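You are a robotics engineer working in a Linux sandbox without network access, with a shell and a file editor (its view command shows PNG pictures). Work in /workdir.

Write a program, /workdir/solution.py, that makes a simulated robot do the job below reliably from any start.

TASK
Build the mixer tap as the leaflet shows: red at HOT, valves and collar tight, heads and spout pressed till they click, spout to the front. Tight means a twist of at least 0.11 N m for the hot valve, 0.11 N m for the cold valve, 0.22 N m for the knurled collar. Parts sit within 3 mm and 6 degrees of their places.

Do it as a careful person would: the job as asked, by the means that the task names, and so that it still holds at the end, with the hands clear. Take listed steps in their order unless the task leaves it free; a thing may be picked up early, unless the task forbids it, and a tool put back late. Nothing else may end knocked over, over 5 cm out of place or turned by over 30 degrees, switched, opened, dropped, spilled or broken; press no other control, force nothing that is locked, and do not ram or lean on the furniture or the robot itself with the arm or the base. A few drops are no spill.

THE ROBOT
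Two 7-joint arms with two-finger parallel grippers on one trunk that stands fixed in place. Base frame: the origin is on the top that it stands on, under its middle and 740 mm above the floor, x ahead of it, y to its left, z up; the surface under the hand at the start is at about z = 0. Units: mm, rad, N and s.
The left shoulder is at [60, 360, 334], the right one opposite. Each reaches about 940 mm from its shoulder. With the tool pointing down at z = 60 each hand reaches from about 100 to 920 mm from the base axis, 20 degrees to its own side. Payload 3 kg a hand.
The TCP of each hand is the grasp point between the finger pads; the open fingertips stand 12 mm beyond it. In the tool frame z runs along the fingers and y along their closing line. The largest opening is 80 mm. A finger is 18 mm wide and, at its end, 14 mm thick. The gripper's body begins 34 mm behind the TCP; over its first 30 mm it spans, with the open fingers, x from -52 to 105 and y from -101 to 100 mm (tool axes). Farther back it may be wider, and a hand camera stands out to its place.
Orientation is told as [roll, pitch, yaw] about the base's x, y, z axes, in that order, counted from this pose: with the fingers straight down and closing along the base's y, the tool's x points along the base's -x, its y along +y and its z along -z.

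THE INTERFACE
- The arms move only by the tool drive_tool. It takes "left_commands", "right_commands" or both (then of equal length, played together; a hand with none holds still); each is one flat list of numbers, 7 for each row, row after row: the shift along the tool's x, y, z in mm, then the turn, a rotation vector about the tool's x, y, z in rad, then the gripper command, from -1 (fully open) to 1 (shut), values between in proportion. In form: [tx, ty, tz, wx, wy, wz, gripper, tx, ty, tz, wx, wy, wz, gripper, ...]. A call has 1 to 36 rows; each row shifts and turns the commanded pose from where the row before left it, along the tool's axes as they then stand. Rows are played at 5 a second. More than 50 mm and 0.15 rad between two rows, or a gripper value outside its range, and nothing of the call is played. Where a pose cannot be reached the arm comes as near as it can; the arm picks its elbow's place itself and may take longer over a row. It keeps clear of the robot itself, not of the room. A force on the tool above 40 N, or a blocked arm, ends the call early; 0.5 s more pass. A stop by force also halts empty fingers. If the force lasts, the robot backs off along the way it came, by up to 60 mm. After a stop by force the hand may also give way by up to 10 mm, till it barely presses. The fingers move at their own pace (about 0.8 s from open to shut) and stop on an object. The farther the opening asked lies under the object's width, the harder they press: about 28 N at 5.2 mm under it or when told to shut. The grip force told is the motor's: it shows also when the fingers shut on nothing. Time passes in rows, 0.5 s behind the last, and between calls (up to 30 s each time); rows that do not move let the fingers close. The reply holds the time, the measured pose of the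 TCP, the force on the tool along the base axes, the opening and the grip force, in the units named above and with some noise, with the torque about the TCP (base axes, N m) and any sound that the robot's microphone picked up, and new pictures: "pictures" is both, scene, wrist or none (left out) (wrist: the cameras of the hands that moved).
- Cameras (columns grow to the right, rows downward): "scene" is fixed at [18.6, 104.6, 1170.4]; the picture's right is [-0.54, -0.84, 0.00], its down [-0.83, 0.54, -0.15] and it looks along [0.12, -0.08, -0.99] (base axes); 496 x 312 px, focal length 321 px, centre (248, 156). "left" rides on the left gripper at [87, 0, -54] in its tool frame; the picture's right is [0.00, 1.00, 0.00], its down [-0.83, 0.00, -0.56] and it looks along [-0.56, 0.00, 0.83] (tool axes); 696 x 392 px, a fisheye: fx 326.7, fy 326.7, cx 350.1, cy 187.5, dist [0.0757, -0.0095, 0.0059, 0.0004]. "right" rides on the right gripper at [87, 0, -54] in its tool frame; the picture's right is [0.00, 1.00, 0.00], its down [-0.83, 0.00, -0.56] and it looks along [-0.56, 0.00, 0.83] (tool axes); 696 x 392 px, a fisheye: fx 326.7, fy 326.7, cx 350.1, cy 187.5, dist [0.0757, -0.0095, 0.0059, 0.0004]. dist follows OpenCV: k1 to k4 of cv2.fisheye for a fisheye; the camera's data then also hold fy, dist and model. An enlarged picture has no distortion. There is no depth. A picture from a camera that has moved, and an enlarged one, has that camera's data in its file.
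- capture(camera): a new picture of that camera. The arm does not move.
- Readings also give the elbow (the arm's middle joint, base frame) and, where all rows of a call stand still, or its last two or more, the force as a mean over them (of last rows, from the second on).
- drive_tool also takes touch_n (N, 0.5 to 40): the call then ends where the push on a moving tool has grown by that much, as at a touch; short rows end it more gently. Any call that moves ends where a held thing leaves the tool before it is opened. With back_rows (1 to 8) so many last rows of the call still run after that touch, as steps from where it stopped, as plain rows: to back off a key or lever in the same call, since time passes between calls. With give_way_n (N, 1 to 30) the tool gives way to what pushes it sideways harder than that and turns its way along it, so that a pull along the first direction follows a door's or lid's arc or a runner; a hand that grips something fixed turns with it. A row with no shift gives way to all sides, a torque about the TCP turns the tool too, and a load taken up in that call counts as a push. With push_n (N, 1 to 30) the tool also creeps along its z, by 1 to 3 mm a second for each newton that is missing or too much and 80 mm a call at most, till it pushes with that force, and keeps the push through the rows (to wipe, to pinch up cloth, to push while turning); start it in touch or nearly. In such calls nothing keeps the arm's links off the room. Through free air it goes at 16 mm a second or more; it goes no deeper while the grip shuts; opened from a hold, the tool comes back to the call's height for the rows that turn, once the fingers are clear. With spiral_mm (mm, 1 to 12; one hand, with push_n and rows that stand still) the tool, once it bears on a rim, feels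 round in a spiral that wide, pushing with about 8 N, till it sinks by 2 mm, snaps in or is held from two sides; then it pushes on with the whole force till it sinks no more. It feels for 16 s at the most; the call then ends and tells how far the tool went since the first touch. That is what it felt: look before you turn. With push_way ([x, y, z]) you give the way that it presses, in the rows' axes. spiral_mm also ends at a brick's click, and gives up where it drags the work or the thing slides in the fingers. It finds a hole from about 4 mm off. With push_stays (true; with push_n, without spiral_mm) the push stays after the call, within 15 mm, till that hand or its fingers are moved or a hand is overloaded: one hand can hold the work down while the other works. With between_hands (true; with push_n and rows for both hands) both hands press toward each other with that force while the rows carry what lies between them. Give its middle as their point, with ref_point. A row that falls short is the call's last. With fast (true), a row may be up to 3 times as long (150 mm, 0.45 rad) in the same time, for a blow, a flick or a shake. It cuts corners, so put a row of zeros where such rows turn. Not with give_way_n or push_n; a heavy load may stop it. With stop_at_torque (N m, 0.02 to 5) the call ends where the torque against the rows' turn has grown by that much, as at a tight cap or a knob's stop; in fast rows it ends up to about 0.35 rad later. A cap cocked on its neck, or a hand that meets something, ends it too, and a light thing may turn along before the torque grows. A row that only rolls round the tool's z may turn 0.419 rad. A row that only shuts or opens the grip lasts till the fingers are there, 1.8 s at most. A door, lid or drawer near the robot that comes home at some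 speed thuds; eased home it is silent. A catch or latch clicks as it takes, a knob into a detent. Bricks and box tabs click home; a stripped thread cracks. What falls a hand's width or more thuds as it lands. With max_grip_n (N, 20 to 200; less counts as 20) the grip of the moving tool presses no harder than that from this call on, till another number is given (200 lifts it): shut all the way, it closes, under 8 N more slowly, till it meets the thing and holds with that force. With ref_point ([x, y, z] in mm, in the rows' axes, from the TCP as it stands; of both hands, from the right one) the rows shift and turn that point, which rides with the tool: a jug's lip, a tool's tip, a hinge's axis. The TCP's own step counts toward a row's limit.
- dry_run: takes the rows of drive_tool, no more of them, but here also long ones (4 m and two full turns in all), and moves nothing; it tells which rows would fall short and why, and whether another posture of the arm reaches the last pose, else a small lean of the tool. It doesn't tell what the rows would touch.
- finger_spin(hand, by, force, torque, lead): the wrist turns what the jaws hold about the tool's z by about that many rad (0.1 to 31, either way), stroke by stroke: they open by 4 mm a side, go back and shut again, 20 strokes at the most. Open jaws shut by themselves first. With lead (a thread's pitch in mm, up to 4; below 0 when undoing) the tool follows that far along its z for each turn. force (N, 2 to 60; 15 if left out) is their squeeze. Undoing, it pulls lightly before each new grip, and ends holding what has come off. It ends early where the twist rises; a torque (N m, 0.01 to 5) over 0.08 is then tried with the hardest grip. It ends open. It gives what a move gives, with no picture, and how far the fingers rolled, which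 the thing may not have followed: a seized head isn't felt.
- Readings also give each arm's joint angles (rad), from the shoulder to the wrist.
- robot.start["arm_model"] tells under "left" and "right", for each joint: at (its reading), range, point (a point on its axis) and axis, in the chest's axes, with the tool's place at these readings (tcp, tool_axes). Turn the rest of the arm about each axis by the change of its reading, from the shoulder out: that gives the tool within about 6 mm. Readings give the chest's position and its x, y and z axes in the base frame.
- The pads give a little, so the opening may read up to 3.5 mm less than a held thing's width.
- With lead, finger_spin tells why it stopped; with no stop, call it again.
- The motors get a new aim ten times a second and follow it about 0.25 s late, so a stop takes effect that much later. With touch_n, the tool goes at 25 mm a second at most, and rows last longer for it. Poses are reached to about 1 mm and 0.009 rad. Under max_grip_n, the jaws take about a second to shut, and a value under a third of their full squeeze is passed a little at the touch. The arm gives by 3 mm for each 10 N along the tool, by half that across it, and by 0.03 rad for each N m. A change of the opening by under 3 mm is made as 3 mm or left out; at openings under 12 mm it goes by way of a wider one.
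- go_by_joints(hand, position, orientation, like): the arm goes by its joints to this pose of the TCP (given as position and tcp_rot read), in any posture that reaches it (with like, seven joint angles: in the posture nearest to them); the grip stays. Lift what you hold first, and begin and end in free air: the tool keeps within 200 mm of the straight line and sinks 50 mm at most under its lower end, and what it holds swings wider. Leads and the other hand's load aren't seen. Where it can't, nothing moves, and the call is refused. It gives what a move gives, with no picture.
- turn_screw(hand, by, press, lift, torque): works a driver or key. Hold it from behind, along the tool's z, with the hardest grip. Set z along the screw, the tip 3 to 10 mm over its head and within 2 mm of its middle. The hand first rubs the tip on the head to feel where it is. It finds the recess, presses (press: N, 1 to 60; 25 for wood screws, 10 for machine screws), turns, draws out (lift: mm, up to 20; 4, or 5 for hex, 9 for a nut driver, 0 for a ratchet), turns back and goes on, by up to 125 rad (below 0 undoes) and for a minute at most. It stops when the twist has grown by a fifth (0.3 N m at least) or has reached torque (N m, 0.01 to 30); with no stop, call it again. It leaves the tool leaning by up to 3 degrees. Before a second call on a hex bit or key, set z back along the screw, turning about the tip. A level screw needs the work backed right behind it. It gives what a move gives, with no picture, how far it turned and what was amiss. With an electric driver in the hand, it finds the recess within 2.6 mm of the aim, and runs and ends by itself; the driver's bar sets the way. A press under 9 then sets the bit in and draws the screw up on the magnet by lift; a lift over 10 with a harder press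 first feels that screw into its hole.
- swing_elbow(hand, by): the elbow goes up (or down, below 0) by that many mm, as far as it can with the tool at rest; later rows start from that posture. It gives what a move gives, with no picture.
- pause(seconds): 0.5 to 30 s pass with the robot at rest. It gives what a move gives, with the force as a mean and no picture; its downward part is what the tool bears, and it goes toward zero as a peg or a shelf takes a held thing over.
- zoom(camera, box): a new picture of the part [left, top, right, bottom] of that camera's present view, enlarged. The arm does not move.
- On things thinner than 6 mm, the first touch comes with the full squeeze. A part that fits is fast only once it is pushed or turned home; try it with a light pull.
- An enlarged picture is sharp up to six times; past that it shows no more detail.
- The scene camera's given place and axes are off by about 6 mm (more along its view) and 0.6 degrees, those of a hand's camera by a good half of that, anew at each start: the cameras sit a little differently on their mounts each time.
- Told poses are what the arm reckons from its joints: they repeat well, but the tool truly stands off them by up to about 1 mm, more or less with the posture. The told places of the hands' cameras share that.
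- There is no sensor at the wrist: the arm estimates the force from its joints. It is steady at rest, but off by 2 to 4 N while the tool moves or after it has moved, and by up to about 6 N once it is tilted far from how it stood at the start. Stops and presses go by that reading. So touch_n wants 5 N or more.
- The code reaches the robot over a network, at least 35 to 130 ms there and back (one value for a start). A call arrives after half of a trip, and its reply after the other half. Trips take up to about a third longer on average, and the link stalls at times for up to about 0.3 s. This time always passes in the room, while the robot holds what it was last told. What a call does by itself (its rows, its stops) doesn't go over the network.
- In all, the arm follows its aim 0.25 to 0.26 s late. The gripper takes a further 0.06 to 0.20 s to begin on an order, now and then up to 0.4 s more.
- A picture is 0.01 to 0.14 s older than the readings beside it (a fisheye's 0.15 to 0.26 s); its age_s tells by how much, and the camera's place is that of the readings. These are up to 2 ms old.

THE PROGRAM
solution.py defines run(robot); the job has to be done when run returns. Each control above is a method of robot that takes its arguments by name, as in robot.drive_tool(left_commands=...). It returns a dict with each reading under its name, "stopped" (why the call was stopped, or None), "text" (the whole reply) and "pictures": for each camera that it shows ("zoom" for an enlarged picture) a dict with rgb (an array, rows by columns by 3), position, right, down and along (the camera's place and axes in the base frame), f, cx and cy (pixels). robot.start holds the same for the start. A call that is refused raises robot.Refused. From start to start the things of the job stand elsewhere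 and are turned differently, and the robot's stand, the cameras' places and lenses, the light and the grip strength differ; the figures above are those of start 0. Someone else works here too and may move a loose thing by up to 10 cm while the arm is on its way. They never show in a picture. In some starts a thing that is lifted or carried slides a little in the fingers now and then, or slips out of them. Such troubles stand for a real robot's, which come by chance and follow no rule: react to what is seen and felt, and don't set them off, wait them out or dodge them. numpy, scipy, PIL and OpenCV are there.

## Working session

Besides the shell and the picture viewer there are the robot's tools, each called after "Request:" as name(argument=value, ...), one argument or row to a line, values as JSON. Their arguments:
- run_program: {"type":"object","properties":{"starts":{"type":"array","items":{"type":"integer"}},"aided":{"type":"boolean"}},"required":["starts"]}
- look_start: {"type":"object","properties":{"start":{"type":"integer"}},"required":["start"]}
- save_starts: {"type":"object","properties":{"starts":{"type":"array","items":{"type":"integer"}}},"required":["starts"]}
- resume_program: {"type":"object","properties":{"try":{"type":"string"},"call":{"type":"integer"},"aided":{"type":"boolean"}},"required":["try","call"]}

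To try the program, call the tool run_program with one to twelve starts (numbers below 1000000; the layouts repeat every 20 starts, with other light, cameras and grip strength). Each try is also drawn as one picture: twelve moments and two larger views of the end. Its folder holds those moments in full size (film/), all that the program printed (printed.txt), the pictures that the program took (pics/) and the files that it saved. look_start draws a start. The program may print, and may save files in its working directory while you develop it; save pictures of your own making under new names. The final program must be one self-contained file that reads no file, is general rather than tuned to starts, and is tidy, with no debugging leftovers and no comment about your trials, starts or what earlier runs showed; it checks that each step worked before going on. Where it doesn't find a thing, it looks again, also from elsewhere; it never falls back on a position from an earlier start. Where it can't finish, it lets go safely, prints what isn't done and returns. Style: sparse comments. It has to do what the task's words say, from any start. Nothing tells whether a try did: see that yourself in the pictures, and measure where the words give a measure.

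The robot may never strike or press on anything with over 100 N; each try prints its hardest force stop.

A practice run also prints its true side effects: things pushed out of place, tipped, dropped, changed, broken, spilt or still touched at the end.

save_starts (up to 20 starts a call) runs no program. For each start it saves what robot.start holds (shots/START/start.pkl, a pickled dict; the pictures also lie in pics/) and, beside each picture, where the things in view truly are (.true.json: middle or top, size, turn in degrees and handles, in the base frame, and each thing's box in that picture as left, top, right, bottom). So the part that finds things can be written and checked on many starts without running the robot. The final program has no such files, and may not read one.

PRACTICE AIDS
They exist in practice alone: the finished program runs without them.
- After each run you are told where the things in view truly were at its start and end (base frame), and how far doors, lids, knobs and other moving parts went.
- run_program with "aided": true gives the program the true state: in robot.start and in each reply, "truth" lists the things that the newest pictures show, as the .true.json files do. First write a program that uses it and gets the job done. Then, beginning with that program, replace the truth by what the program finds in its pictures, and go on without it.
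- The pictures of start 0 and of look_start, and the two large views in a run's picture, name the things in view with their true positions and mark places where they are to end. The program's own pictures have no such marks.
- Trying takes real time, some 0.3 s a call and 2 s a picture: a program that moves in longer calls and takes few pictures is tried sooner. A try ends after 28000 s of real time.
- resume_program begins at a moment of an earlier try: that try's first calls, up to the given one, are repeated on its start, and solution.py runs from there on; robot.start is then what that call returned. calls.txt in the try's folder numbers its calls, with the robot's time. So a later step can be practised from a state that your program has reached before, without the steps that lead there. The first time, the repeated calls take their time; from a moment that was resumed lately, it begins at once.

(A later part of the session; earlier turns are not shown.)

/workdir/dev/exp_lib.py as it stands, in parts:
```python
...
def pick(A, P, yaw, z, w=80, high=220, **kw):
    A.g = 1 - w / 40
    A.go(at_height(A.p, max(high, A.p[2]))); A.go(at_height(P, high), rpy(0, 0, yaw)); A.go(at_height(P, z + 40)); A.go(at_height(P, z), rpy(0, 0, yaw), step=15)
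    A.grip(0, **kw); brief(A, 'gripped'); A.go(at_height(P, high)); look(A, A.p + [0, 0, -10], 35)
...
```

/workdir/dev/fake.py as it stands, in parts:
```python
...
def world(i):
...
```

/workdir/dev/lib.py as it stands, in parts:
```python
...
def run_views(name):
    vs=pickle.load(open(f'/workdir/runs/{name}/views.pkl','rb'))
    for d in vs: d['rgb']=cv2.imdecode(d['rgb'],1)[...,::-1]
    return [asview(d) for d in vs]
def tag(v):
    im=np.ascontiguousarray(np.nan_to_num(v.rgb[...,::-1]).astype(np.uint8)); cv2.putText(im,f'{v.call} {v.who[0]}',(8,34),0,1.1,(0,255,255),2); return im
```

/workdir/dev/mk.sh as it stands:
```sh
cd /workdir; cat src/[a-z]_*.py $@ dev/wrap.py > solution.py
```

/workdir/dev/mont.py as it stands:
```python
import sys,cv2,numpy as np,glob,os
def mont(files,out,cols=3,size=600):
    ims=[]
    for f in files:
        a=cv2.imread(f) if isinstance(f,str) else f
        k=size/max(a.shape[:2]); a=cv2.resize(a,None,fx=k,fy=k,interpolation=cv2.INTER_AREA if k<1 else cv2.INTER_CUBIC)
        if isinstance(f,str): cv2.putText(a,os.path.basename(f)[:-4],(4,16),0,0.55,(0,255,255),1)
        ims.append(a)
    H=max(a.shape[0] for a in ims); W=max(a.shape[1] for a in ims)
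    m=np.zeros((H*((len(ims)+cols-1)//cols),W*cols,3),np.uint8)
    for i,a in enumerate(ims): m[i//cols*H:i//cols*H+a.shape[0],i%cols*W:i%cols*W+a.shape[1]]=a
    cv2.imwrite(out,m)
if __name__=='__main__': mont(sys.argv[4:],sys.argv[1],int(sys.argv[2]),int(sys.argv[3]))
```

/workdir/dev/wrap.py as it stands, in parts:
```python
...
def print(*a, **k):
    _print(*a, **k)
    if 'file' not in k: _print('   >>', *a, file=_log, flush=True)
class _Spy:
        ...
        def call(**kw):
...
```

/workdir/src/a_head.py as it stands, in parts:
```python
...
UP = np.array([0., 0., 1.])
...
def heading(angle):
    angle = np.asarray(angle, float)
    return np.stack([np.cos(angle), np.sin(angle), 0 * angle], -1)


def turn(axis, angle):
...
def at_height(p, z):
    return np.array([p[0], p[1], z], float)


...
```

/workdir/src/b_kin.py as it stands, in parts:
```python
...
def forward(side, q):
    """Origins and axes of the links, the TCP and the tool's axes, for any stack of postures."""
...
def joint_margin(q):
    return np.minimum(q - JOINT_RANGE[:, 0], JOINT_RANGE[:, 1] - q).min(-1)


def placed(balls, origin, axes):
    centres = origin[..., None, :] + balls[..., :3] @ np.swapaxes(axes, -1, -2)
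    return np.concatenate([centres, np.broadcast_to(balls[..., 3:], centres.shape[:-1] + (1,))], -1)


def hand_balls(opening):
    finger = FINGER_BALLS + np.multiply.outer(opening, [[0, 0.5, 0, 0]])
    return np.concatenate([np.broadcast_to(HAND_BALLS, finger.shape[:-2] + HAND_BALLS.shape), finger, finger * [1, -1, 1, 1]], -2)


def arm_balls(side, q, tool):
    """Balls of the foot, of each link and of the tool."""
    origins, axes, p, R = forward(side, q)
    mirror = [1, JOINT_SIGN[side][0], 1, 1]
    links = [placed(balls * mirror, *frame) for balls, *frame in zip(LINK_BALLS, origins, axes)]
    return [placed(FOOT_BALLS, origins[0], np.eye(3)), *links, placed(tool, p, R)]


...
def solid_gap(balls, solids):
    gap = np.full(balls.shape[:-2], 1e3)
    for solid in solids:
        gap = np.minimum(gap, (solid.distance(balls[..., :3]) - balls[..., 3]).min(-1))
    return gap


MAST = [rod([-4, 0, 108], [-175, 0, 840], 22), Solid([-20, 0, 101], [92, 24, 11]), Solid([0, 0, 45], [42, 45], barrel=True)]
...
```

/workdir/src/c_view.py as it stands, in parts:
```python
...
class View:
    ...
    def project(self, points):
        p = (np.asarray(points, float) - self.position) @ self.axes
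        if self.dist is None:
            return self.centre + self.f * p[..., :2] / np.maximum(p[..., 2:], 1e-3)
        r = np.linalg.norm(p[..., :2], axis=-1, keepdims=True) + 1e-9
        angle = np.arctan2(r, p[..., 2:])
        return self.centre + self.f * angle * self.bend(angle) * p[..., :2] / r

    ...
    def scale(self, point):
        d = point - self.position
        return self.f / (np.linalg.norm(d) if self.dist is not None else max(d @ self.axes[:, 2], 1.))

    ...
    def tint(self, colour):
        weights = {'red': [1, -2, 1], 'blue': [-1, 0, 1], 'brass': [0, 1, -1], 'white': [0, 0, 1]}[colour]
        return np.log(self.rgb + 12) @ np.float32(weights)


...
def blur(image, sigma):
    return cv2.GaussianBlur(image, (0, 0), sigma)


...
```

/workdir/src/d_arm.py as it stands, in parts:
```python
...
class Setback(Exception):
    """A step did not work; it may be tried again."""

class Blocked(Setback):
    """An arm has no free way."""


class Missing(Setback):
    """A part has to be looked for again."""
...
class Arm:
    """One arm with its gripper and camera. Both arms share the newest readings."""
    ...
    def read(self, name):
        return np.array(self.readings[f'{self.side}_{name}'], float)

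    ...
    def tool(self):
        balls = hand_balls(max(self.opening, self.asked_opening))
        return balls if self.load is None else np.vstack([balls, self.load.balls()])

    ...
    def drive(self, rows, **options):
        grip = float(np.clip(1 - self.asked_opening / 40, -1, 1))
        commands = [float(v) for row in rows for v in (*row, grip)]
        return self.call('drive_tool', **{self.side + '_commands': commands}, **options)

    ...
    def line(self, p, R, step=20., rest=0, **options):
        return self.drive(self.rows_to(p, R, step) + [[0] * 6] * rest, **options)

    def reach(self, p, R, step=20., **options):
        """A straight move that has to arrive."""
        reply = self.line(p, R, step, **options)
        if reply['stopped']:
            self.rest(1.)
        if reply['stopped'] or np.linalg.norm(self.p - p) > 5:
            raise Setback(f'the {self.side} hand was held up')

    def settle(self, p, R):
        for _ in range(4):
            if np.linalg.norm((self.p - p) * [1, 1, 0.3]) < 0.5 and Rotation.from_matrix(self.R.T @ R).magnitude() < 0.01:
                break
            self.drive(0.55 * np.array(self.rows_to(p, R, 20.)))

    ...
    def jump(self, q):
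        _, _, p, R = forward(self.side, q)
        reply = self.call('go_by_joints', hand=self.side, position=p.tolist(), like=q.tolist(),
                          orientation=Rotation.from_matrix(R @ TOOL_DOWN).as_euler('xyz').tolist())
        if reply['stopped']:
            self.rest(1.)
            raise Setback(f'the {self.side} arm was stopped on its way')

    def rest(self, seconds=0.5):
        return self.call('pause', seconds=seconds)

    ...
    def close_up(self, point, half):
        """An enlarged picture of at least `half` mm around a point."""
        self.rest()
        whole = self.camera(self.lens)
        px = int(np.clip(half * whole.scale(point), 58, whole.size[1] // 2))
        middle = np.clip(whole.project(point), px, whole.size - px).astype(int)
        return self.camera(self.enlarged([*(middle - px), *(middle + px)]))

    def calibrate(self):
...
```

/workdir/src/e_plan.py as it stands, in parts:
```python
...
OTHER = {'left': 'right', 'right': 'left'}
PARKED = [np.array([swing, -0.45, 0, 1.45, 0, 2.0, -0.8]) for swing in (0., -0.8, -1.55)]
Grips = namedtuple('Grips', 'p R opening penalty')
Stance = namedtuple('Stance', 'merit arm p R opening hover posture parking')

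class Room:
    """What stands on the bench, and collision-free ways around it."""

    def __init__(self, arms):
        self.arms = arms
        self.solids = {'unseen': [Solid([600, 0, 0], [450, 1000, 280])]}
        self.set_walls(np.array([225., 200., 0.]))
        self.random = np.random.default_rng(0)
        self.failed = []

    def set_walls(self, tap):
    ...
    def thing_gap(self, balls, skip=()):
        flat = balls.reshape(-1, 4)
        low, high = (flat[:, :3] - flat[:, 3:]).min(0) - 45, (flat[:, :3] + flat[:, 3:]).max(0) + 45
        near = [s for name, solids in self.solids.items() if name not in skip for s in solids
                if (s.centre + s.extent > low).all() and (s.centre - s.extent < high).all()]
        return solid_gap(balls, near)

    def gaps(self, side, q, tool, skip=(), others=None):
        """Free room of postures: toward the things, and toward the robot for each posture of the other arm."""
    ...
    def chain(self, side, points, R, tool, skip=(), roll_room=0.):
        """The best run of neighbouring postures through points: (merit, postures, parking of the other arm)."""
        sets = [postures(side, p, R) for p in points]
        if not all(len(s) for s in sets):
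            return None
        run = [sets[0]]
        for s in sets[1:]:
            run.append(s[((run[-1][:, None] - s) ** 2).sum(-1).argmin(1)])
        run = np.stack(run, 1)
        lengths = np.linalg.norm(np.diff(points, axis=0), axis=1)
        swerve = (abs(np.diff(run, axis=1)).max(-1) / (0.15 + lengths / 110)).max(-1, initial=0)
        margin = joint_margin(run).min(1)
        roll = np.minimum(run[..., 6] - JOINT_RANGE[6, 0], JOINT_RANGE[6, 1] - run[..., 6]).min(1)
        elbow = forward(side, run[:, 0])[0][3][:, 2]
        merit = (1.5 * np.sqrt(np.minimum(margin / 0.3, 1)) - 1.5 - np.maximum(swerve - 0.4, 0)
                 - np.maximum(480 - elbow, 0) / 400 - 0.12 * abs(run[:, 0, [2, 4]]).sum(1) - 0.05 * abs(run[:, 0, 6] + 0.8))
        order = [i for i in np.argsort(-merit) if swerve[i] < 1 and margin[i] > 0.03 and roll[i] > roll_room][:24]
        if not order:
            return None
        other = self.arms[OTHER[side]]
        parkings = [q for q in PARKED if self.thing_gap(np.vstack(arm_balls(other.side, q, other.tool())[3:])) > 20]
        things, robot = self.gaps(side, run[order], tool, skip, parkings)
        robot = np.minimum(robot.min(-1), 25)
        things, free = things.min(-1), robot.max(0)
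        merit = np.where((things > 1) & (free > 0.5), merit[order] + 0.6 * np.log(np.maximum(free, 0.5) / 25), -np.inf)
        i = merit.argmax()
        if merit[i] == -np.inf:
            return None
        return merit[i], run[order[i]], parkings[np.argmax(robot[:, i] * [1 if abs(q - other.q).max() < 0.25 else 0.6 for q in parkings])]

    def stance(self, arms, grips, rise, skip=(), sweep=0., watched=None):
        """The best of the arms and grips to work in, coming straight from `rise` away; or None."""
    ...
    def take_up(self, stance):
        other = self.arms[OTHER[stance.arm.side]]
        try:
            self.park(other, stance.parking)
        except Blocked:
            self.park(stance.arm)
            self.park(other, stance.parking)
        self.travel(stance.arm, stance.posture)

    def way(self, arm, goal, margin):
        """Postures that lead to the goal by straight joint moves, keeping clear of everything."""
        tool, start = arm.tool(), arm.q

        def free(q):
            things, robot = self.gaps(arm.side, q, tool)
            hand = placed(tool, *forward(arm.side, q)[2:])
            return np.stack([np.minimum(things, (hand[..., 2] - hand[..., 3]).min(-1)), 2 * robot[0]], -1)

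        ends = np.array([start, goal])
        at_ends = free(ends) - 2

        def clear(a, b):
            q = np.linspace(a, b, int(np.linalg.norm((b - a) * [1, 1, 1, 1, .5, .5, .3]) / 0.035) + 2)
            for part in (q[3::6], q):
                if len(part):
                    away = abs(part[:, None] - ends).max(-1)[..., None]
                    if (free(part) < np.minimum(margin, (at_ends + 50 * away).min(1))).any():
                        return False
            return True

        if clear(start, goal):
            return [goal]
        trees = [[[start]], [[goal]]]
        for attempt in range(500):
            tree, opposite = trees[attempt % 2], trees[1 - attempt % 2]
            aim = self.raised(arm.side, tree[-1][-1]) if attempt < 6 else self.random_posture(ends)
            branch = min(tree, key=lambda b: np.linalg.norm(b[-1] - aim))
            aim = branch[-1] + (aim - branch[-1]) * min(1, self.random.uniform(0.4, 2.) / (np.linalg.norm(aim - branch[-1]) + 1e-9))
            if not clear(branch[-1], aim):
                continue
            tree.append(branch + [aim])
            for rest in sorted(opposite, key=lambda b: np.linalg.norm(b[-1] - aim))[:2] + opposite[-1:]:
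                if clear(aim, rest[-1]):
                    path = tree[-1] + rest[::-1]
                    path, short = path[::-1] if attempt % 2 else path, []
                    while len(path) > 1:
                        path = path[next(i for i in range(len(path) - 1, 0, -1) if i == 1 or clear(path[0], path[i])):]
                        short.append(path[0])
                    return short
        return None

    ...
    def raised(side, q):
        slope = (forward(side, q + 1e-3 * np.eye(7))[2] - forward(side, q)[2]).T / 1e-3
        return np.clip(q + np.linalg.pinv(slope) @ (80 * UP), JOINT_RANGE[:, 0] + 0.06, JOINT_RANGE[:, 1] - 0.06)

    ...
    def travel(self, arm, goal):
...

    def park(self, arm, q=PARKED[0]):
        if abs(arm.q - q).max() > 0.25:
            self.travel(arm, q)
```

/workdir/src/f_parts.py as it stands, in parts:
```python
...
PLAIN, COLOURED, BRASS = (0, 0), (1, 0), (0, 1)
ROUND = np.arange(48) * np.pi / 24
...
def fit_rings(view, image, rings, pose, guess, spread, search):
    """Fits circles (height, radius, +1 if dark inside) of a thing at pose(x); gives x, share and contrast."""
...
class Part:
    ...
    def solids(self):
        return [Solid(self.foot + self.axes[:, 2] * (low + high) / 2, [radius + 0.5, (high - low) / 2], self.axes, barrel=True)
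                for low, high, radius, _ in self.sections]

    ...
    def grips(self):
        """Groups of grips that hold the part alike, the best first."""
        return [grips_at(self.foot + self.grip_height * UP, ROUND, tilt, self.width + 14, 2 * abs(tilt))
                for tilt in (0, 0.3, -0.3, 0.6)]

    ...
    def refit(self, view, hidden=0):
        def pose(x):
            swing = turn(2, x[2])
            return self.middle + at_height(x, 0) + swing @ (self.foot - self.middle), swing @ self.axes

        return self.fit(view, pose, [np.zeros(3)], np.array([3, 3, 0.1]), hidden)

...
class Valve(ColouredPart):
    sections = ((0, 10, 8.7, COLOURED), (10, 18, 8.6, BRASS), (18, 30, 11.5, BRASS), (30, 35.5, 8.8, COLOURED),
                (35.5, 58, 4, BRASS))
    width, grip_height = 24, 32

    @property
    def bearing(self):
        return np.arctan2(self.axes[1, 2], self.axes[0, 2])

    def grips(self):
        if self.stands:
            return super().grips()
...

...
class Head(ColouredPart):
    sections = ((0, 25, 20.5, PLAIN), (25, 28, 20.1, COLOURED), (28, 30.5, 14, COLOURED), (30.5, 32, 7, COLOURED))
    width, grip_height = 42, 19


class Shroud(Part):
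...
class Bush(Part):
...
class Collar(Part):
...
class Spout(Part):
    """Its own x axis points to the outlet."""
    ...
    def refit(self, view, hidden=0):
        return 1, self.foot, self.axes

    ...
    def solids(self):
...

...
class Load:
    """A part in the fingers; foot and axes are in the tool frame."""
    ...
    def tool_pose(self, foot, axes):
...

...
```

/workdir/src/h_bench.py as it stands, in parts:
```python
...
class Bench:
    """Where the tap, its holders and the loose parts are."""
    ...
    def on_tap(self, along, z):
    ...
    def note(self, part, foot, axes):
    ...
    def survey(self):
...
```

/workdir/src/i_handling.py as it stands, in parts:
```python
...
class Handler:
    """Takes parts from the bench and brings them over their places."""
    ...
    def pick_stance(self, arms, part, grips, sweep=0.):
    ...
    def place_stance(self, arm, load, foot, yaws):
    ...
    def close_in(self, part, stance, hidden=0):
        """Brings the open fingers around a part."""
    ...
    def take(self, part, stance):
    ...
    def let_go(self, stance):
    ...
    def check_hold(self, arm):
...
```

```bash
cd /workdir/dev; python - <<'E'
from lib import *
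vs=run_views('018_start17')
print([(v.call,v.who[0]) for v in vs if v.call>275])
sel=[v for v in vs if v.call in (294,347,354,366,376,381,394,400,416,430,442,450)]
mont([tag(v) for v in sel],'/workdir/tmp/a.png',4,400)
E
```

```text
[(280, 'look_closely'), (286, 'check_hold'), (292, 'check_hold'), (294, 'run'), (300, 'run'), (304, 'run'), (312, 'look_closely'), (319, 'check_hold'), (325, 'check_hold'), (327, 'run'), (332, 'run'), (336, 'run'), (347, 'look_closely'), (354, 'check_hold'), (364, 'check_hold'), (366, 'run'), (372, 'run'), (376, 'run'), (381, 'run'), (394, 'look_closely'), (400, 'check_hold'), (414, 'check_hold'), (416, 'run'), (421, 'run'), (425, 'run'), (430, 'run'), (442, 'look_closely'), (450, 'check_hold')]
```

View /workdir/tmp/a.png

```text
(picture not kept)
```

```bash
cd /workdir/dev; cat > t_shape.py <<'E'
from lib import *
vs={v.call:v for v in run_views('018_start17')}
def contour(v,colour):
    m=(blur(v.tint(colour),1.5)>0.42).astype(np.uint8)
    n,l,st,_=cv2.connectedComponentsWithStats(m); m=(l==1+st[1:,4].argmax()).astype(np.uint8)
    c=max(cv2.findContours(m,0,1)[0],key=len)
    return cv2.convexHull(c)[:,0].astype(float)
D=heading(ROUND)[:,:2]
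obs=[(347,'red',0),(354,'red',0),(394,'blue',1),(400,'blue',1)]
sup=[(contour(vs[c],col)@D.T).max(0) for c,col,_ in obs]
def res(x):
    z1,z2,R,r3,r4=x[:5]; out=[]
    prof=[(z1,R),(z2,R),(z2+(32.3-z2)*.5,r3),(z2+(32.3-z2)*.87,r4),(32.3,0.1)]
    for (c,col,k),s in zip(obs,sup):
        P=np.vstack([r*heading(ROUND)+z*UP for z,r in prof])+at_height(x[5+2*k:7+2*k],0)
        out.append(((vs[c].project(P)@D.T).max(0)-s)/vs[c].scale(P[0]))
    return np.r_[np.concatenate(out),(r3-14)/5,(r4-7)/5]
r=least_squares(res,[23,27,20,14,7,267,-295,92,-167],loss='cauchy',f_scale=.3); print(r.x,np.std(res(r.x)))
print([(c,v.who[0]) for c,v in vs.items() if 160<c<272])
sel=[v for c,v in vs.items() if 168<c<272][:12]
mont([tag(v) for v in sel],'/workdir/tmp/a.png',6,270)
E
python t_shape.py
```

```text
[  21.51   25.24   20.66   13.27    5.73  266.8  -294.23   92.02 -166.98] 1.0799230119674903
[(163, 'look_down'), (165, 'sightings'), (167, 'sightings'), (169, 'sightings'), (171, 'sightings'), (173, 'sightings'), (175, 'sightings'), (181, 'look_closely'), (191, 'check_hold'), (199, 'check_hold'), (201, 'run'), (208, 'run'), (223, 'run'), (228, 'look_closely'), (237, 'check_hold'), (244, 'check_hold'), (246, 'run'), (251, 'run'), (270, 'run')]
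```

View /workdir/tmp/a.png

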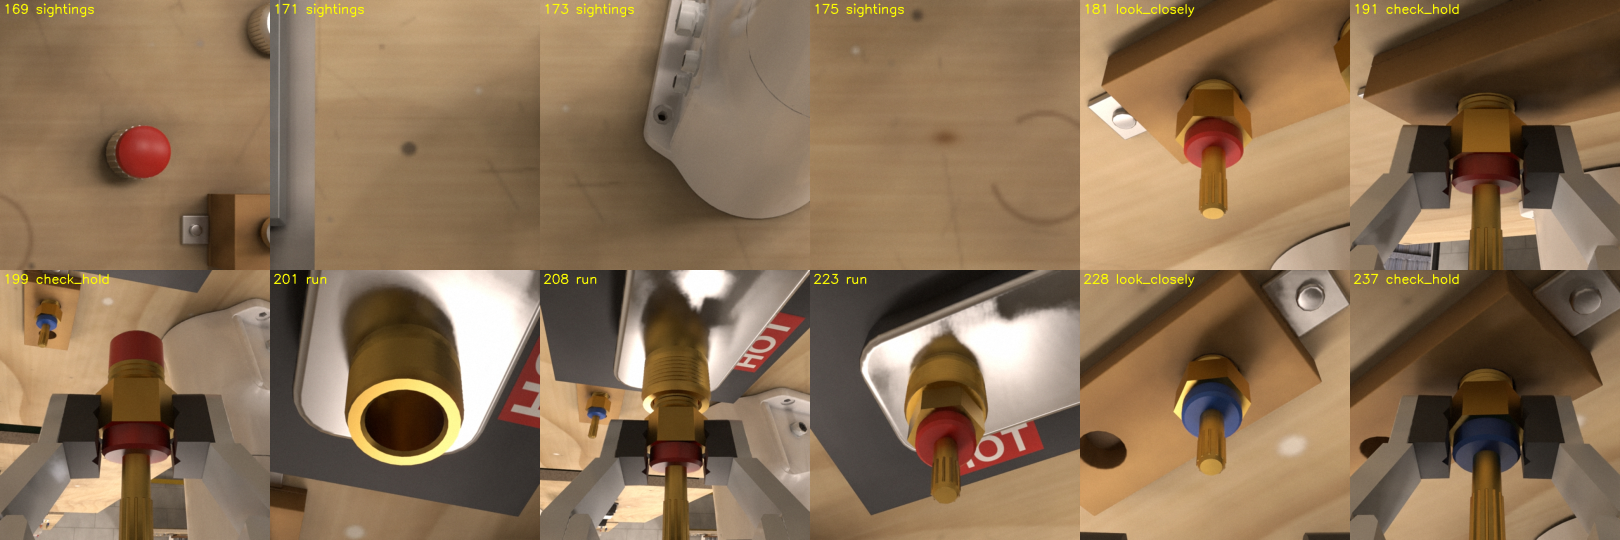

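```bash
cd /workdir/dev; cat > t_shape2.py <<'E'
from lib import *
vs={v.call:v for v in run_views('018_start17')}
def contour(v,colour,P):
    m=(blur(v.tint(colour),1.5)>(0.42 if colour=='red' else 0.1)).astype(np.uint8)
    n,l,st,ce=cv2.connectedComponentsWithStats(m); 
    d=np.linalg.norm(ce-v.project(P),axis=1)+1e4*(st[:,4]<800); d[0]=1e9
    m=(l==d.argmin()).astype(np.uint8)
    c=max(cv2.findContours(m,0,1)[0],key=len)
    return cv2.convexHull(c)[:,0].astype(float)
D=heading(ROUND)[:,:2]
obs=[(181,'red',0,None,33),(191,'red',0,None,33),(199,'red',0,191,33),(199,'red',0,191,5),(228,'blue',1,None,33),(237,'blue',1,None,33),(244,'blue',1,237,33)]
x0=np.array([30,35.5,8.8,0,10,8.7,265,367.5,265,312.5])
def pts(x,c,k,ref,h):
    z1,z2,R=x[:3] if h>20 else x[3:6]
    P=np.vstack([R*heading(ROUND)+z*UP for z in (z1,z2)])+at_height(x[6+2*k:8+2*k],4)
    if ref: P=(P-vs[ref].tool_p)@vs[ref].tool_R@vs[c].tool_R.T+vs[c].tool_p
    return P
sup=[(contour(vs[c],col,pts(x0,c,k,ref,h).mean(0))@D.T).max(0) for c,col,k,ref,h in obs]
def res(x):
    return np.concatenate([((vs[c].project(pts(x,c,k,ref,h))@D.T).max(0)-s)/vs[c].scale(pts(x,c,k,ref,h)[0]) for (c,col,k,ref,h),s in zip(obs,sup)])
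r=least_squares(res,x0,loss='cauchy',f_scale=.3); print(r.x,res(r.x).reshape(len(obs),-1).std(1))
E
python t_shape2.py
```

```text
[ 28.78  34.39   9.22   0.17   5.69   8.49 264.55 367.73 264.14 313.31] [0.38 0.57 0.5  0.52 0.55 0.43 0.37]
```

```bash
cd /workdir; python - <<'E'
s=open('src/f_parts.py').read()
s=s.replace("""((0, 10, 8.7, COLOURED), (10, 18, 8.6, BRASS), (18, 30, 11.5, BRASS), (30, 35.5, 8.8, COLOURED),
                (35.5, 58, 4, BRASS))""","""((0, 10, 8.6, COLOURED), (10, 18, 8.6, BRASS), (18, 29, 11.5, BRASS), (29, 34.4, 9.1, COLOURED),
                (34.4, 58, 4, BRASS))""")
s=s.replace("((0, 25, 20.5, PLAIN), (25, 28, 20.1, COLOURED), (28, 30.5, 14, COLOURED), (30.5, 32, 7, COLOURED))","((0, 21.5, 20.6, PLAIN), (21.5, 25.3, 20.6, COLOURED), (25.3, 28.8, 14, COLOURED), (28.8, 31.6, 6, COLOURED))")
open('src/f_parts.py','w').write(s)
s=open('src/e_plan.py').read()
s=s.replace("""        other = self.arms[OTHER[stance.arm.side]]
        try:
            self.park(other, stance.parking)
        except Blocked:
            self.park(stance.arm)
            self.park(other, stance.parking)
        self.travel(stance.arm, stance.posture)
""","""        other = self.arms[OTHER[stance.arm.side]]
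        if not alike(other.q, stance.parking):
            if not any(alike(stance.arm.q, q) for q in PARKED) and any(alike(other.q, q) for q in PARKED):
                self.travel(stance.arm, PARKED[0])
            self.travel(other, stance.parking)
        self.travel(stance.arm, stance.posture)
""")
s=s.replace("""        parkings = [q for q in PARKED if self.thing_gap(np.vstack(arm_balls(other.side, q, other.tool())[3:])) > 20]
""","""        parkings = [other.q] if self.arms[side].load else [
            q for q in PARKED if self.thing_gap(np.vstack(arm_balls(other.side, q, other.tool())[3:])) > 20]
""")
s=s.replace("[1 if abs(q - other.q).max() < 0.25 else 0.6 for q in parkings]","[1 if alike(q, other.q) else 0.7 for q in parkings]")
s=s.replace("""

class Room:""","""

def alike(q, other):
    return abs(q - other).max() < 0.25


class Room:""")
s=s.replace("""    def park(self, arm, q=PARKED[0]):
        if abs(arm.q - q).max() > 0.25:
            self.travel(arm, q)
""","""    def park(self, arm):
        if not any(alike(arm.q, q) for q in PARKED):
            self.travel(arm, PARKED[0])
""")
open('src/e_plan.py','w').write(s)
E
cat > dev/t_way.py <<'E'
from fake import *
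import time
room,b,parts=world(17)
for k,g in enumerate([(90,84),(-90,84),(90,82),(-90,82),(90,128),(-90,138)]): b.note(parts[k],b.on_tap(*g),np.eye(3))
arm=room.arms['right']; q=np.array([0.53,0.95,1.17,2.1,-1.15,0.97,1.2])
arm.readings['right_joint angles']=q; arm.readings['left_joint angles']=PARKED[1]; arm.readings['right_grip_width']=30; arm.asked_opening=0
_,_,p,R=forward('right',q)
arm.load=Load(parts[6],p-65*UP,R); del room.solids[parts[6].name]
H=Handler(room,b); st=H.place_stance(arm,arm.load,b.on_tap(0,96),ROUND[::2]); print(st.merit,st.posture)
for _ in range(5):
    t=time.time(); w=room.way(arm,st.posture,35); print(time.time()-t,[forward('right',x)[2].round() for x in w or []])
E
cd dev; python t_way.py
```

```text
-0.07825752578213527 [ 0.99 -0.08  0.19  2.58  0.01  0.64  0.27]
1.5506591796875 []
1.5673177242279053 []
1.5376629829406738 []
1.6858420372009277 []
1.5350708961486816 []
```

```bash
cd /workdir/dev; cat >> t_way.py <<'E'
tool=arm.tool()
for qq in np.linspace(q,room.raised('right',q),6): print(room.gaps('right',qq,tool), room.gaps('right',qq,hand_balls(44.)))
balls=arm_balls('right',q,tool)
for n,b_ in enumerate(balls): print(n,solid_gap(b_,MAST).round(),{k:solid_gap(b_,v).round() for k,v in room.solids.items() if solid_gap(b_,v)<50})
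E
python t_way.py | tail -14
```

```text
(np.float64(151.40894895883787), array([12.81])) (np.float64(151.40894895883787), array([12.81]))
(np.float64(161.27540322053065), array([13.26])) (np.float64(161.27540322053065), array([13.26]))
(np.float64(171.13455912339876), array([15.11])) (np.float64(171.13455912339876), array([15.11]))
(np.float64(268.7238119010997), array([12.71])) (np.float64(268.7238119010997), array([12.71]))
(np.float64(281.59908404213604), array([8.2])) (np.float64(281.59908404213604), array([8.2]))
(np.float64(293.48967987113866), array([3.04])) (np.float64(293.48967987113866), array([3.04]))
0 234.0 {}
1 288.0 {}
2 223.0 {}
3 274.0 {}
4 243.0 {}
5 24.0 {}
6 110.0 {}
7 67.0 {}
```

```bash
cd /workdir; python - <<'E'
s=open('src/e_plan.py').read()
a=s.index("    def way(self"); b=s.index("    def park(self")
s=s[:a]+'''    def way(self, arm, goal, margin):
        """Postures that lead to the goal by straight joint moves: the direct way, bent until it keeps clear."""
        tool, ends = arm.tool(), np.array([arm.q, goal])

        def free(q):
            things, robot = self.gaps(arm.side, q, tool)
            hand = placed(tool, *forward(arm.side, q)[2:])
            return np.stack([things, (hand[..., 2] - hand[..., 3]).min(-1), 2 * robot[0], 200 * joint_margin(q)], -1)

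        def lack(q, share=1.):
            away = abs(q[..., None, :] - ends).max(-1)[..., None]
            wanted = np.minimum(margin, (at_ends + 60 * away).min(-2))
            return np.maximum(np.minimum(wanted, share * wanted) - free(q), 0)

        def clear(a, b, share):
            return not lack(np.linspace(a, b, int(np.linalg.norm((b - a) * SWING) / 0.03) + 2), share).any()

        def corners(x):
            return np.vstack([ends[0], x.reshape(-1, 7), ends[1]])

        def cost(x):
            return np.r_[lack(blend @ corners(x)).ravel(), strides @ corners(x).ravel()]

        def slopes(x):
            nudged = lack((blend @ corners(x))[:, None] + 1e-3 * np.eye(8, 7, -1))
            rise = np.einsum('njk,nc->nkcj', (nudged[:, 1:] - nudged[:, :1]) / 1e-3, blend)
            return np.vstack([rise.reshape(-1, 42), strides])[:, 7:-7]

        at_ends = free(ends) - 2
        if clear(*ends, 0.8):
            return [goal]
        blend = np.maximum(1 - abs(np.linspace(0, 5, 41)[1:-1, None] - np.arange(6)), 0)
        strides = 12 * np.kron(np.diff(np.eye(6), axis=0), np.diag(SWING))
        direct, arch = np.linspace(*ends, 6)[1:-1], np.array([[0.7], [1], [1], [0.7]])
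        for attempt in range(12):
            guess = direct + arch * (attempt % 3 + 1) / 3 * (PARKED[0] - direct) * [attempt % 2, 1, 1, 1, 1, 1, 0]
            guess += arch * self.random.normal(0, 0.05 * attempt, 7)
            path = list(corners(least_squares(cost, guess.ravel(), slopes, ftol=0.01, max_nfev=40).x))
            if all(clear(a, b, 0.5) for a, b in zip(path, path[1:])):
                for i in range(4, 0, -1):
                    if clear(path[i - 1], path[i + 1], 0.8):
                        del path[i]
                return path[1:]
        return None

    def travel(self, arm, goal):
        for margin, hop in ((40, 1.1), (25, 0.6), (55, 0.4), (14, 0.3)):
            try:
                for q in self.way(arm, goal, margin) or []:
                    for step in np.linspace(arm.q, q, int((abs(q - arm.q) * SWING).max() / hop) + 2)[1:]:
                        arm.jump(step)
            except arm.robot.Refused:
                continue
            _, _, p, R = forward(arm.side, goal)
            if np.linalg.norm(arm.p - p) < 8 and np.linalg.norm(arm.R - R) < 0.1:
                return
        raise Setback(f'no free way for the {arm.side} arm')

'''+s[b:]
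s=s.replace("Grips = namedtuple","SWING = np.array([1, 1, 1, 1, 0.7, 0.7, 0.4])\nGrips = namedtuple")
s=s.replace("- 45, (flat","- 60, (flat").replace(".max(0) + 45",".max(0) + 60")
open('src/e_plan.py','w').write(s)
s=open('src/d_arm.py').read()
s=s.replace('''class Blocked(Setback):
    """An arm has no free way."""


''','')
open('src/d_arm.py','w').write(s)
E
cd dev; head -n -4 t_way.py > t.py; mv t.py t_way.py; sed -i 's/st.posture,35/st.posture,40/; s/range(5)/range(2)/' t_way.py; python t_way.py
cat > t_ways.py <<'E'
from fake import *
import time
for i in map(int,sys.argv[1:]):
    room,b,parts=world(i); H=Handler(room,b); out=[]; T=time.time()
    goals=[(90,88),(-90,88),(90,81),(-90,81),(90,126),(-90,126),(0,94),(0,99),(0,78)]
    def travel(arm,goal):
        for m in (40,25,14):
            t=time.time(); w=room.way(arm,goal,m)
            if w: break
        if m!=40 or not w: out.append(f'{k}:m{m}{"" if w else "NONE"}')
        if arm.load and w:
            q=np.vstack([np.linspace(a,c,10) for a,c in zip([arm.q]+w,w)]); _,_,p,R=forward(arm.side,q); out.append('z%d/%d'%(p[:,2].max(),np.degrees(np.arccos(-R[:,2,2])).max()))
        arm.readings[arm.side+'_joint angles']=goal
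    room.travel=travel
    for k in range(9):
        part=parts[k]; g=b.on_tap(*goals[k]); yaws=[np.pi] if k==8 else ROUND[::2]
        plan=H.plan(part,g,yaws)
        if plan:
            arm=plan.pick.arm; arm.asked_opening=arm.readings[arm.side+'_grip_width']=plan.pick.opening
            room.take_up(plan.pick); arm.load=Load(part,plan.pick.p,plan.pick.R); del room.solids[part.name]
            st=H.place_stance(arm,arm.load,g,yaws)
            if not st: out.append(f'{k}:NOPLACE')
            room.take_up(st or plan.place); arm.load=None
        b.note(part,g,turn(2,np.pi))
    print(i,*out,round(time.time()-T),flush=True)
E
export OMP_NUM_THREADS=1 OPENBLAS_NUM_THREADS=1; (python t_ways.py 0 1 2 3 4 5 6 7 8 9 > ../tmp/w1 2>&1 &  python t_ways.py 10 11 12 13 14 15 16 17 18 19 > ../tmp/w2 2>&1; wait); cat ../tmp/w1 ../tmp/w2
```

```text
-0.07825752578213527 [ 0.99 -0.08  0.19  2.58  0.01  0.64  0.27]
0.726320743560791 [array([205., 185., 229.]), array([254., 131., 230.]), array([248.,  91., 216.]), array([228.,  50., 191.])]
0.7253403663635254 [array([205., 185., 229.]), array([254., 131., 230.]), array([248.,  91., 216.]), array([228.,  50., 191.])]
/workdir/dev/t_ways.py:12: RuntimeWarning: invalid value encountered in arccos
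  q=np.vstack([np.linspace(a,c,10) for a,c in zip([arm.q]+w,w)]); _,_,p,R=forward(arm.side,q); out.append('z%d/%d'%(p[:,2].max(),np.degrees(np.arccos(-R[:,2,2])).max()))
Traceback (most recent call last):
  File "/workdir/dev/t_ways.py", line 23, in <module>
    room.take_up(st or plan.place); arm.load=None
    ~~~~~~~~~~~~^^^^^^^^^^^^^^^^^^
  File "/workdir/src/e_plan.py", line 116, in take_up
    self.travel(stance.arm, stance.posture)
    ~~~~~~~~~~~^^^^^^^^^^^^^^^^^^^^^^^^^^^^
  File "/workdir/dev/t_ways.py", line 12, in travel
    q=np.vstack([np.linspace(a,c,10) for a,c in zip([arm.q]+w,w)]); _,_,p,R=forward(arm.side,q); out.append('z%d/%d'%(p[:,2].max(),np.degrees(np.arccos(-R[:,2,2])).max()))
                                                                                                            ~~~~~~~~^~~~~~~~~~~~~~~~~~~~~~~~~~~~~~~~~~~~~~~~~~~~~~~~~~~~~~
ValueError: cannot convert float NaN to integer
/workdir/dev/t_ways.py:12: RuntimeWarning: invalid value encountered in arccos
  q=np.vstack([np.linspace(a,c,10) for a,c in zip([arm.q]+w,w)]); _,_,p,R=forward(arm.side,q); out.append('z%d/%d'%(p[:,2].max(),np.degrees(np.arccos(-R[:,2,2])).max()))
Traceback (most recent call last):
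  File "/workdir/dev/t_ways.py", line 23, in <module>
    room.take_up(st or plan.place); arm.load=None
    ~~~~~~~~~~~~^^^^^^^^^^^^^^^^^^
  File "/workdir/src/e_plan.py", line 116, in take_up
    self.travel(stance.arm, stance.posture)
    ~~~~~~~~~~~^^^^^^^^^^^^^^^^^^^^^^^^^^^^
  File "/workdir/dev/t_ways.py", line 12, in travel
    q=np.vstack([np.linspace(a,c,10) for a,c in zip([arm.q]+w,w)]); _,_,p,R=forward(arm.side,q); out.append('z%d/%d'%(p[:,2].max(),np.degrees(np.arccos(-R[:,2,2])).max()))
                                                                                                            ~~~~~~~~^~~~~~~~~~~~~~~~~~~~~~~~~~~~~~~~~~~~~~~~~~~~~~~~~~~~~~
ValueError: cannot convert float NaN to integer
```

```bash
cd /workdir/dev; sed -i 's/np.arccos(-R\[:,2,2\])/np.arccos(-R[:,2,2]*.99999)/' t_ways.py; export OMP_NUM_THREADS=1 OPENBLAS_NUM_THREADS=1; (python t_ways.py 0 1 2 3 4 5 6 7 8 9 > ../tmp/w1 2>&1 &  python t_ways.py 10 11 12 13 14 15 16 17 18 19 > ../tmp/w2 2>&1; wait); cat ../tmp/w1 ../tmp/w2
```

```text
0 z275/56 z202/7 z227/69 z274/1 z225/38 z298/38 z272/20 z325/42 22
1 z184/47 z187/48 2:m14NONE z183/34 z223/21 z273/17 z188/3 z193/17 z315/42 26
2 z336/19 2:m14NONE z201/6 z209/29 z241/40 z236/17 z240/12 z316/42 27
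3 z184/34 z192/17 z184/0 z293/36 z337/12 z309/46 z277/61 z315/42 17
4 z184/47 z202/7 z183/1 z194/9 z211/35 z217/9 z223/7 z230/4 z325/42 18
5 z227/47 z202/7 z183/17 z183/9 z233/26 z284/38 z246/9 z237/17 z325/42 22
6 z186/17 z202/7 z217/16 z188/2 4:m25 z455/124 z409/41 z188/32 z230/20 z325/42 39
7 z186/17 z202/7 z214/18 z183/0 z209/7 z230/3 z187/15 z286/21 z325/42 20
8 z184/44 z301/10 z215/34 z210/17 z280/34 z188/2 z312/43 20
9 z279/47 z184/44 z208/8 z241/8 z302/13 z345/22 z265/44 z289/5 z315/42 18
10 z184/0 z183/0 z184/32 z210/32 z222/39 z225/17 z216/10 z323/43 15
11 z336/19 z210/11 z219/15 z340/50 z210/33 z234/5 z245/17 z316/42 18
12 z186/17 z202/7 z183/1 z184/1 4:m14NONE z317/80 z314/6 z218/5 z325/42 48
13 z184/34 z201/64 z183/34 z210/14 z210/19 z219/3 z187/9 z315/42 17
14 z184/34 z183/34 z184/17 z210/24 z301/14 z256/44 z287/26 z315/42 19
15 z185/17 z184/17 z464/33 z209/29 z287/8 z243/17 z182/19 z325/42 23
16 z184/47 z202/7 z184/0 z220/15 z210/32 z401/35 z225/4 z205/10 z325/42 20
17 z187/17 z400/51 z184/1 z184/1 z311/41 z211/14 z205/30 z285/17 z317/42 31
18 z184/47 z208/14 z193/15 z242/13 z262/40 z284/34 z228/4 z312/43 19
19 z209/71 z336/19 z238/7 z233/17 z370/54 z323/49 z227/1 z206/17 z318/42 27
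```

```bash
cd /workdir/dev; sed -i 's|        if arm.load and w:|        if not w: print(arm.side,bool(arm.load),arm.q,goal,forward(arm.side,arm.q)[2],forward(arm.side,goal)[2],room.arms[OTHER[arm.side]].q[0],room.gaps(arm.side,np.array([arm.q,goal]),arm.tool()))\n&|' t_ways.py; export OMP_NUM_THREADS=1 OPENBLAS_NUM_THREADS=1; (python t_ways.py 1 2 > ../tmp/w1 2>&1 &  python t_ways.py 12 > ../tmp/w2 2>&1; wait); cat ../tmp/w1 ../tmp/w2
```

```text
left True [-1.38  0.2   0.04  2.49  0.23  1.04  0.19] [ 0.37 -0.34 -0.04  2.83 -0.04  1.25 -0.02] [172.49 693.04 100.1 ] [275. 290. 184.] 0.0 (array([122.82, -14.8 ]), array([[46.17, 46.17]]))
1 z184/47 z187/48 2:m14NONE z183/34 z223/21 z273/17 z188/3 z193/17 z315/42 26
right True [ 1.08  0.61 -0.03  1.82  0.03  0.71 -2.63] [ 1.05  0.08  0.07  2.39 -0.01  0.67 -2.27] [384. 203. 103.] [275.  90. 184.] 0.0 (array([ 39.53, -14.8 ]), array([[46.17, 46.17]]))
2 z336/19 2:m14NONE z201/6 z209/29 z241/40 z236/17 z240/12 z316/42 27
right False [ 0.   -0.45  0.    1.45  0.    2.   -0.8 ] [ 0.9   0.29 -0.66  2.57 -2.66 -0.39 -1.76] [ 391.72 -360.    738.81] [ 324. -260.   84.] 0.0 (array([415.64,  21.61]), array([[24.27, 46.17]]))
12 z186/17 z202/7 z183/1 z184/1 4:m14NONE z317/80 z314/6 z218/5 z325/42 48
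```

```bash
cd /workdir; cat > dev/x1.py <<'E'

class Seat(Part):
    sections = ((0, 102, 15, PLAIN),)
    rings = ((100.6, 9.8, 1),)
class MiddleSeat(Part):
    sections = ((0, 112, 17, PLAIN),)
    rings = ((109.5, 14.5, 1),)
def true(robot, word):
    t = robot.truth; t = t['things'] if isinstance(t, dict) else t
    note('TRUE', [(x['name'], x['centre'], x['yaw'], x['tilt'], x['foot_top_z']) for x in t or [] if x['name'].endswith(word) and x['centre'][2] > 70])
def run(robot):
    readings = dict(robot.start)
    arms = {s: Arm(robot, s, readings) for s in OTHER}
    room = Room(arms)
    parts = [Valve('hot valve', 'red'), Valve('cold valve', 'blue'), Shroud('first shroud'), Shroud('second shroud'), Head('hot head', 'red'), Head('cold head', 'blue'), Bush('bush'), Collar('collar'), Spout('spout')]
    bench = Bench(room, parts); H = Handler(room, bench)
    for a in arms.values(): a.calibrate()
    bench.survey()
    for p in parts: note(p.name, p.middle)
    goals = [(90, 102, 88), (-90, 102, 88), (90, 142, 81), (-90, 142, 81), (90, 142, 126), (-90, 142, 126), (0, 112, 96), (0, 115, 104), (0, 118, 80)]
    seats = {}
    for k, part in enumerate(parts):
        along, entry, low = goals[k]; spot = at_height(seats.get(along, bench.on_tap(along, low)), low); word = part.name.split()[-1]
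        yaws = [np.pi] if k == 8 else ROUND[::2]
        plan = H.plan(part, spot, yaws); arm = plan.pick.arm
        note('=====', part.name, plan.merit)
        H.take(part, plan.pick)
        place = H.place_stance(arm, arm.load, spot + (k in (2, 3)) * 25 * UP, yaws)
        room.take_up(place)
        H.check_hold(arm)
        view = arm.close_up(at_height(spot, entry - 5), 32)
        if k in (0, 1, 6):
            mark = Seat('seat') if k < 2 else MiddleSeat('seat'); mark.foot = at_height(spot, 0)
            s, foot, _ = mark.refit(view, 2); note('mark', s, foot)
            if s > 0.5: seats[along] = foot; spot = at_height(foot, low)
        if k in (4, 5):
            x, s, c = fit_rings(view, view.tint('brass'), ((141.7, 3.8, -1),), upright, spot[:2], [1, 1], 2); note('stem', x, s, c)
        p, R = arm.load.tool_pose(at_height(spot, entry + 4), place.R @ arm.load.axes)
        arm.reach(p, R); arm.settle(p, R)
        foot = lambda: arm.p + arm.R @ arm.load.foot
        arm.line(p - (entry + 4 - low + (0 if k == 6 else 5)) * UP, R, step=2, touch_n=6); arm.rest(); note('foot', foot(), arm.read('mean force'))
        arm.close_up(arm.p, 45); true(robot, word)
        if k in (4, 5, 8):
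            arm.drive([[0] * 6] * 10, push_n=28, spiral_mm=3, push_way=(-UP @ arm.R).tolist()); arm.rest(); note('foot', foot(), arm.read('mean force'))
            arm.close_up(arm.p, 45); true(robot, word)
            arm.drive([[0] * 6] * 10, push_n=30, give_way_n=3, push_way=(-UP @ arm.R).tolist()); arm.rest(); note('foot', foot(), arm.read('mean force'))
            arm.close_up(arm.p, 45); true(robot, word)
        f = foot(); axes = arm.R @ arm.load.axes
        if k in (0, 1, 7):
            H.let_go(place); bench.note(part, f, np.eye(3))
            arm.close_up(at_height(spot, entry - 5), 45); true(robot, word)
            st = H.pick_stance(H.arms, part, part.grips()[0], 0.8); arm = st.arm
            H.close_in(part, st, 1); z = arm.p[2]
            for _ in range(4 if k < 2 else 40):
                r = arm.call('finger_spin', hand=arm.side, by=8 if k < 2 else 0.8, force=20, lead=2, torque=0.5)
                if 'stopped: ' in r['text']: break
            f[2] += arm.p[2] - z
            H.let_go(st)
        else:
            H.let_go(place)
        arm.close_up(at_height(spot, entry - 5), 45); true(robot, word)
        t = robot.truth; t = t['things'] if isinstance(t, dict) else t
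        t = min(t, key=lambda x: np.linalg.norm(np.array(x['centre']) - f) + 1e3 * (word != x['name'].split()[-1]))
        bench.note(part, at_height(spot, t['foot_top_z'][0]), np.eye(3) if k < 8 else axes)
    room.park(arm)
E
cat > dev/lg.py <<'E'
import re,sys,glob
L=open(glob.glob('/workdir/runs/*'+sys.argv[1]+'/log.txt')[0]).read().split('\n')
a=sys.argv[2] if len(sys.argv)>2 else '.'; b=sys.argv[3] if len(sys.argv)>3 else 'zzzz'
i=[k for k,l in enumerate(L) if re.search(a,l)][0] if not a.startswith('-') else int(a)
for n,l in enumerate(L[i:]):
    if n and re.search(b,l): break
    if re.match(r'\d+ (jump|close_up|picture|in_reach|settle|calibrate)',l) and not re.search('REFUSED|sound|stopped|short',l): continue
    l=re.sub(r' q \[[^]]*\]','',l); l=re.sub(r'\] \[[^]]*\] F','] F',l); l=re.sub("'(left|right)_commands'",'n',l); l=re.sub(r", 'push_way': \[[^]]*\]",'',l)
    l=re.sub(r'\(\w+ hand\): the force on the tool changed by as much as was asked.*?tool got',r'TOUCH',l)
    print(l.replace(' drive','').replace("'",'')[:330])
E
sed -i 's/x\[:230\]/x[:400]/' dev/wrap.py; sh dev/mk.sh dev/x1.py
```

```text
(no output)
```

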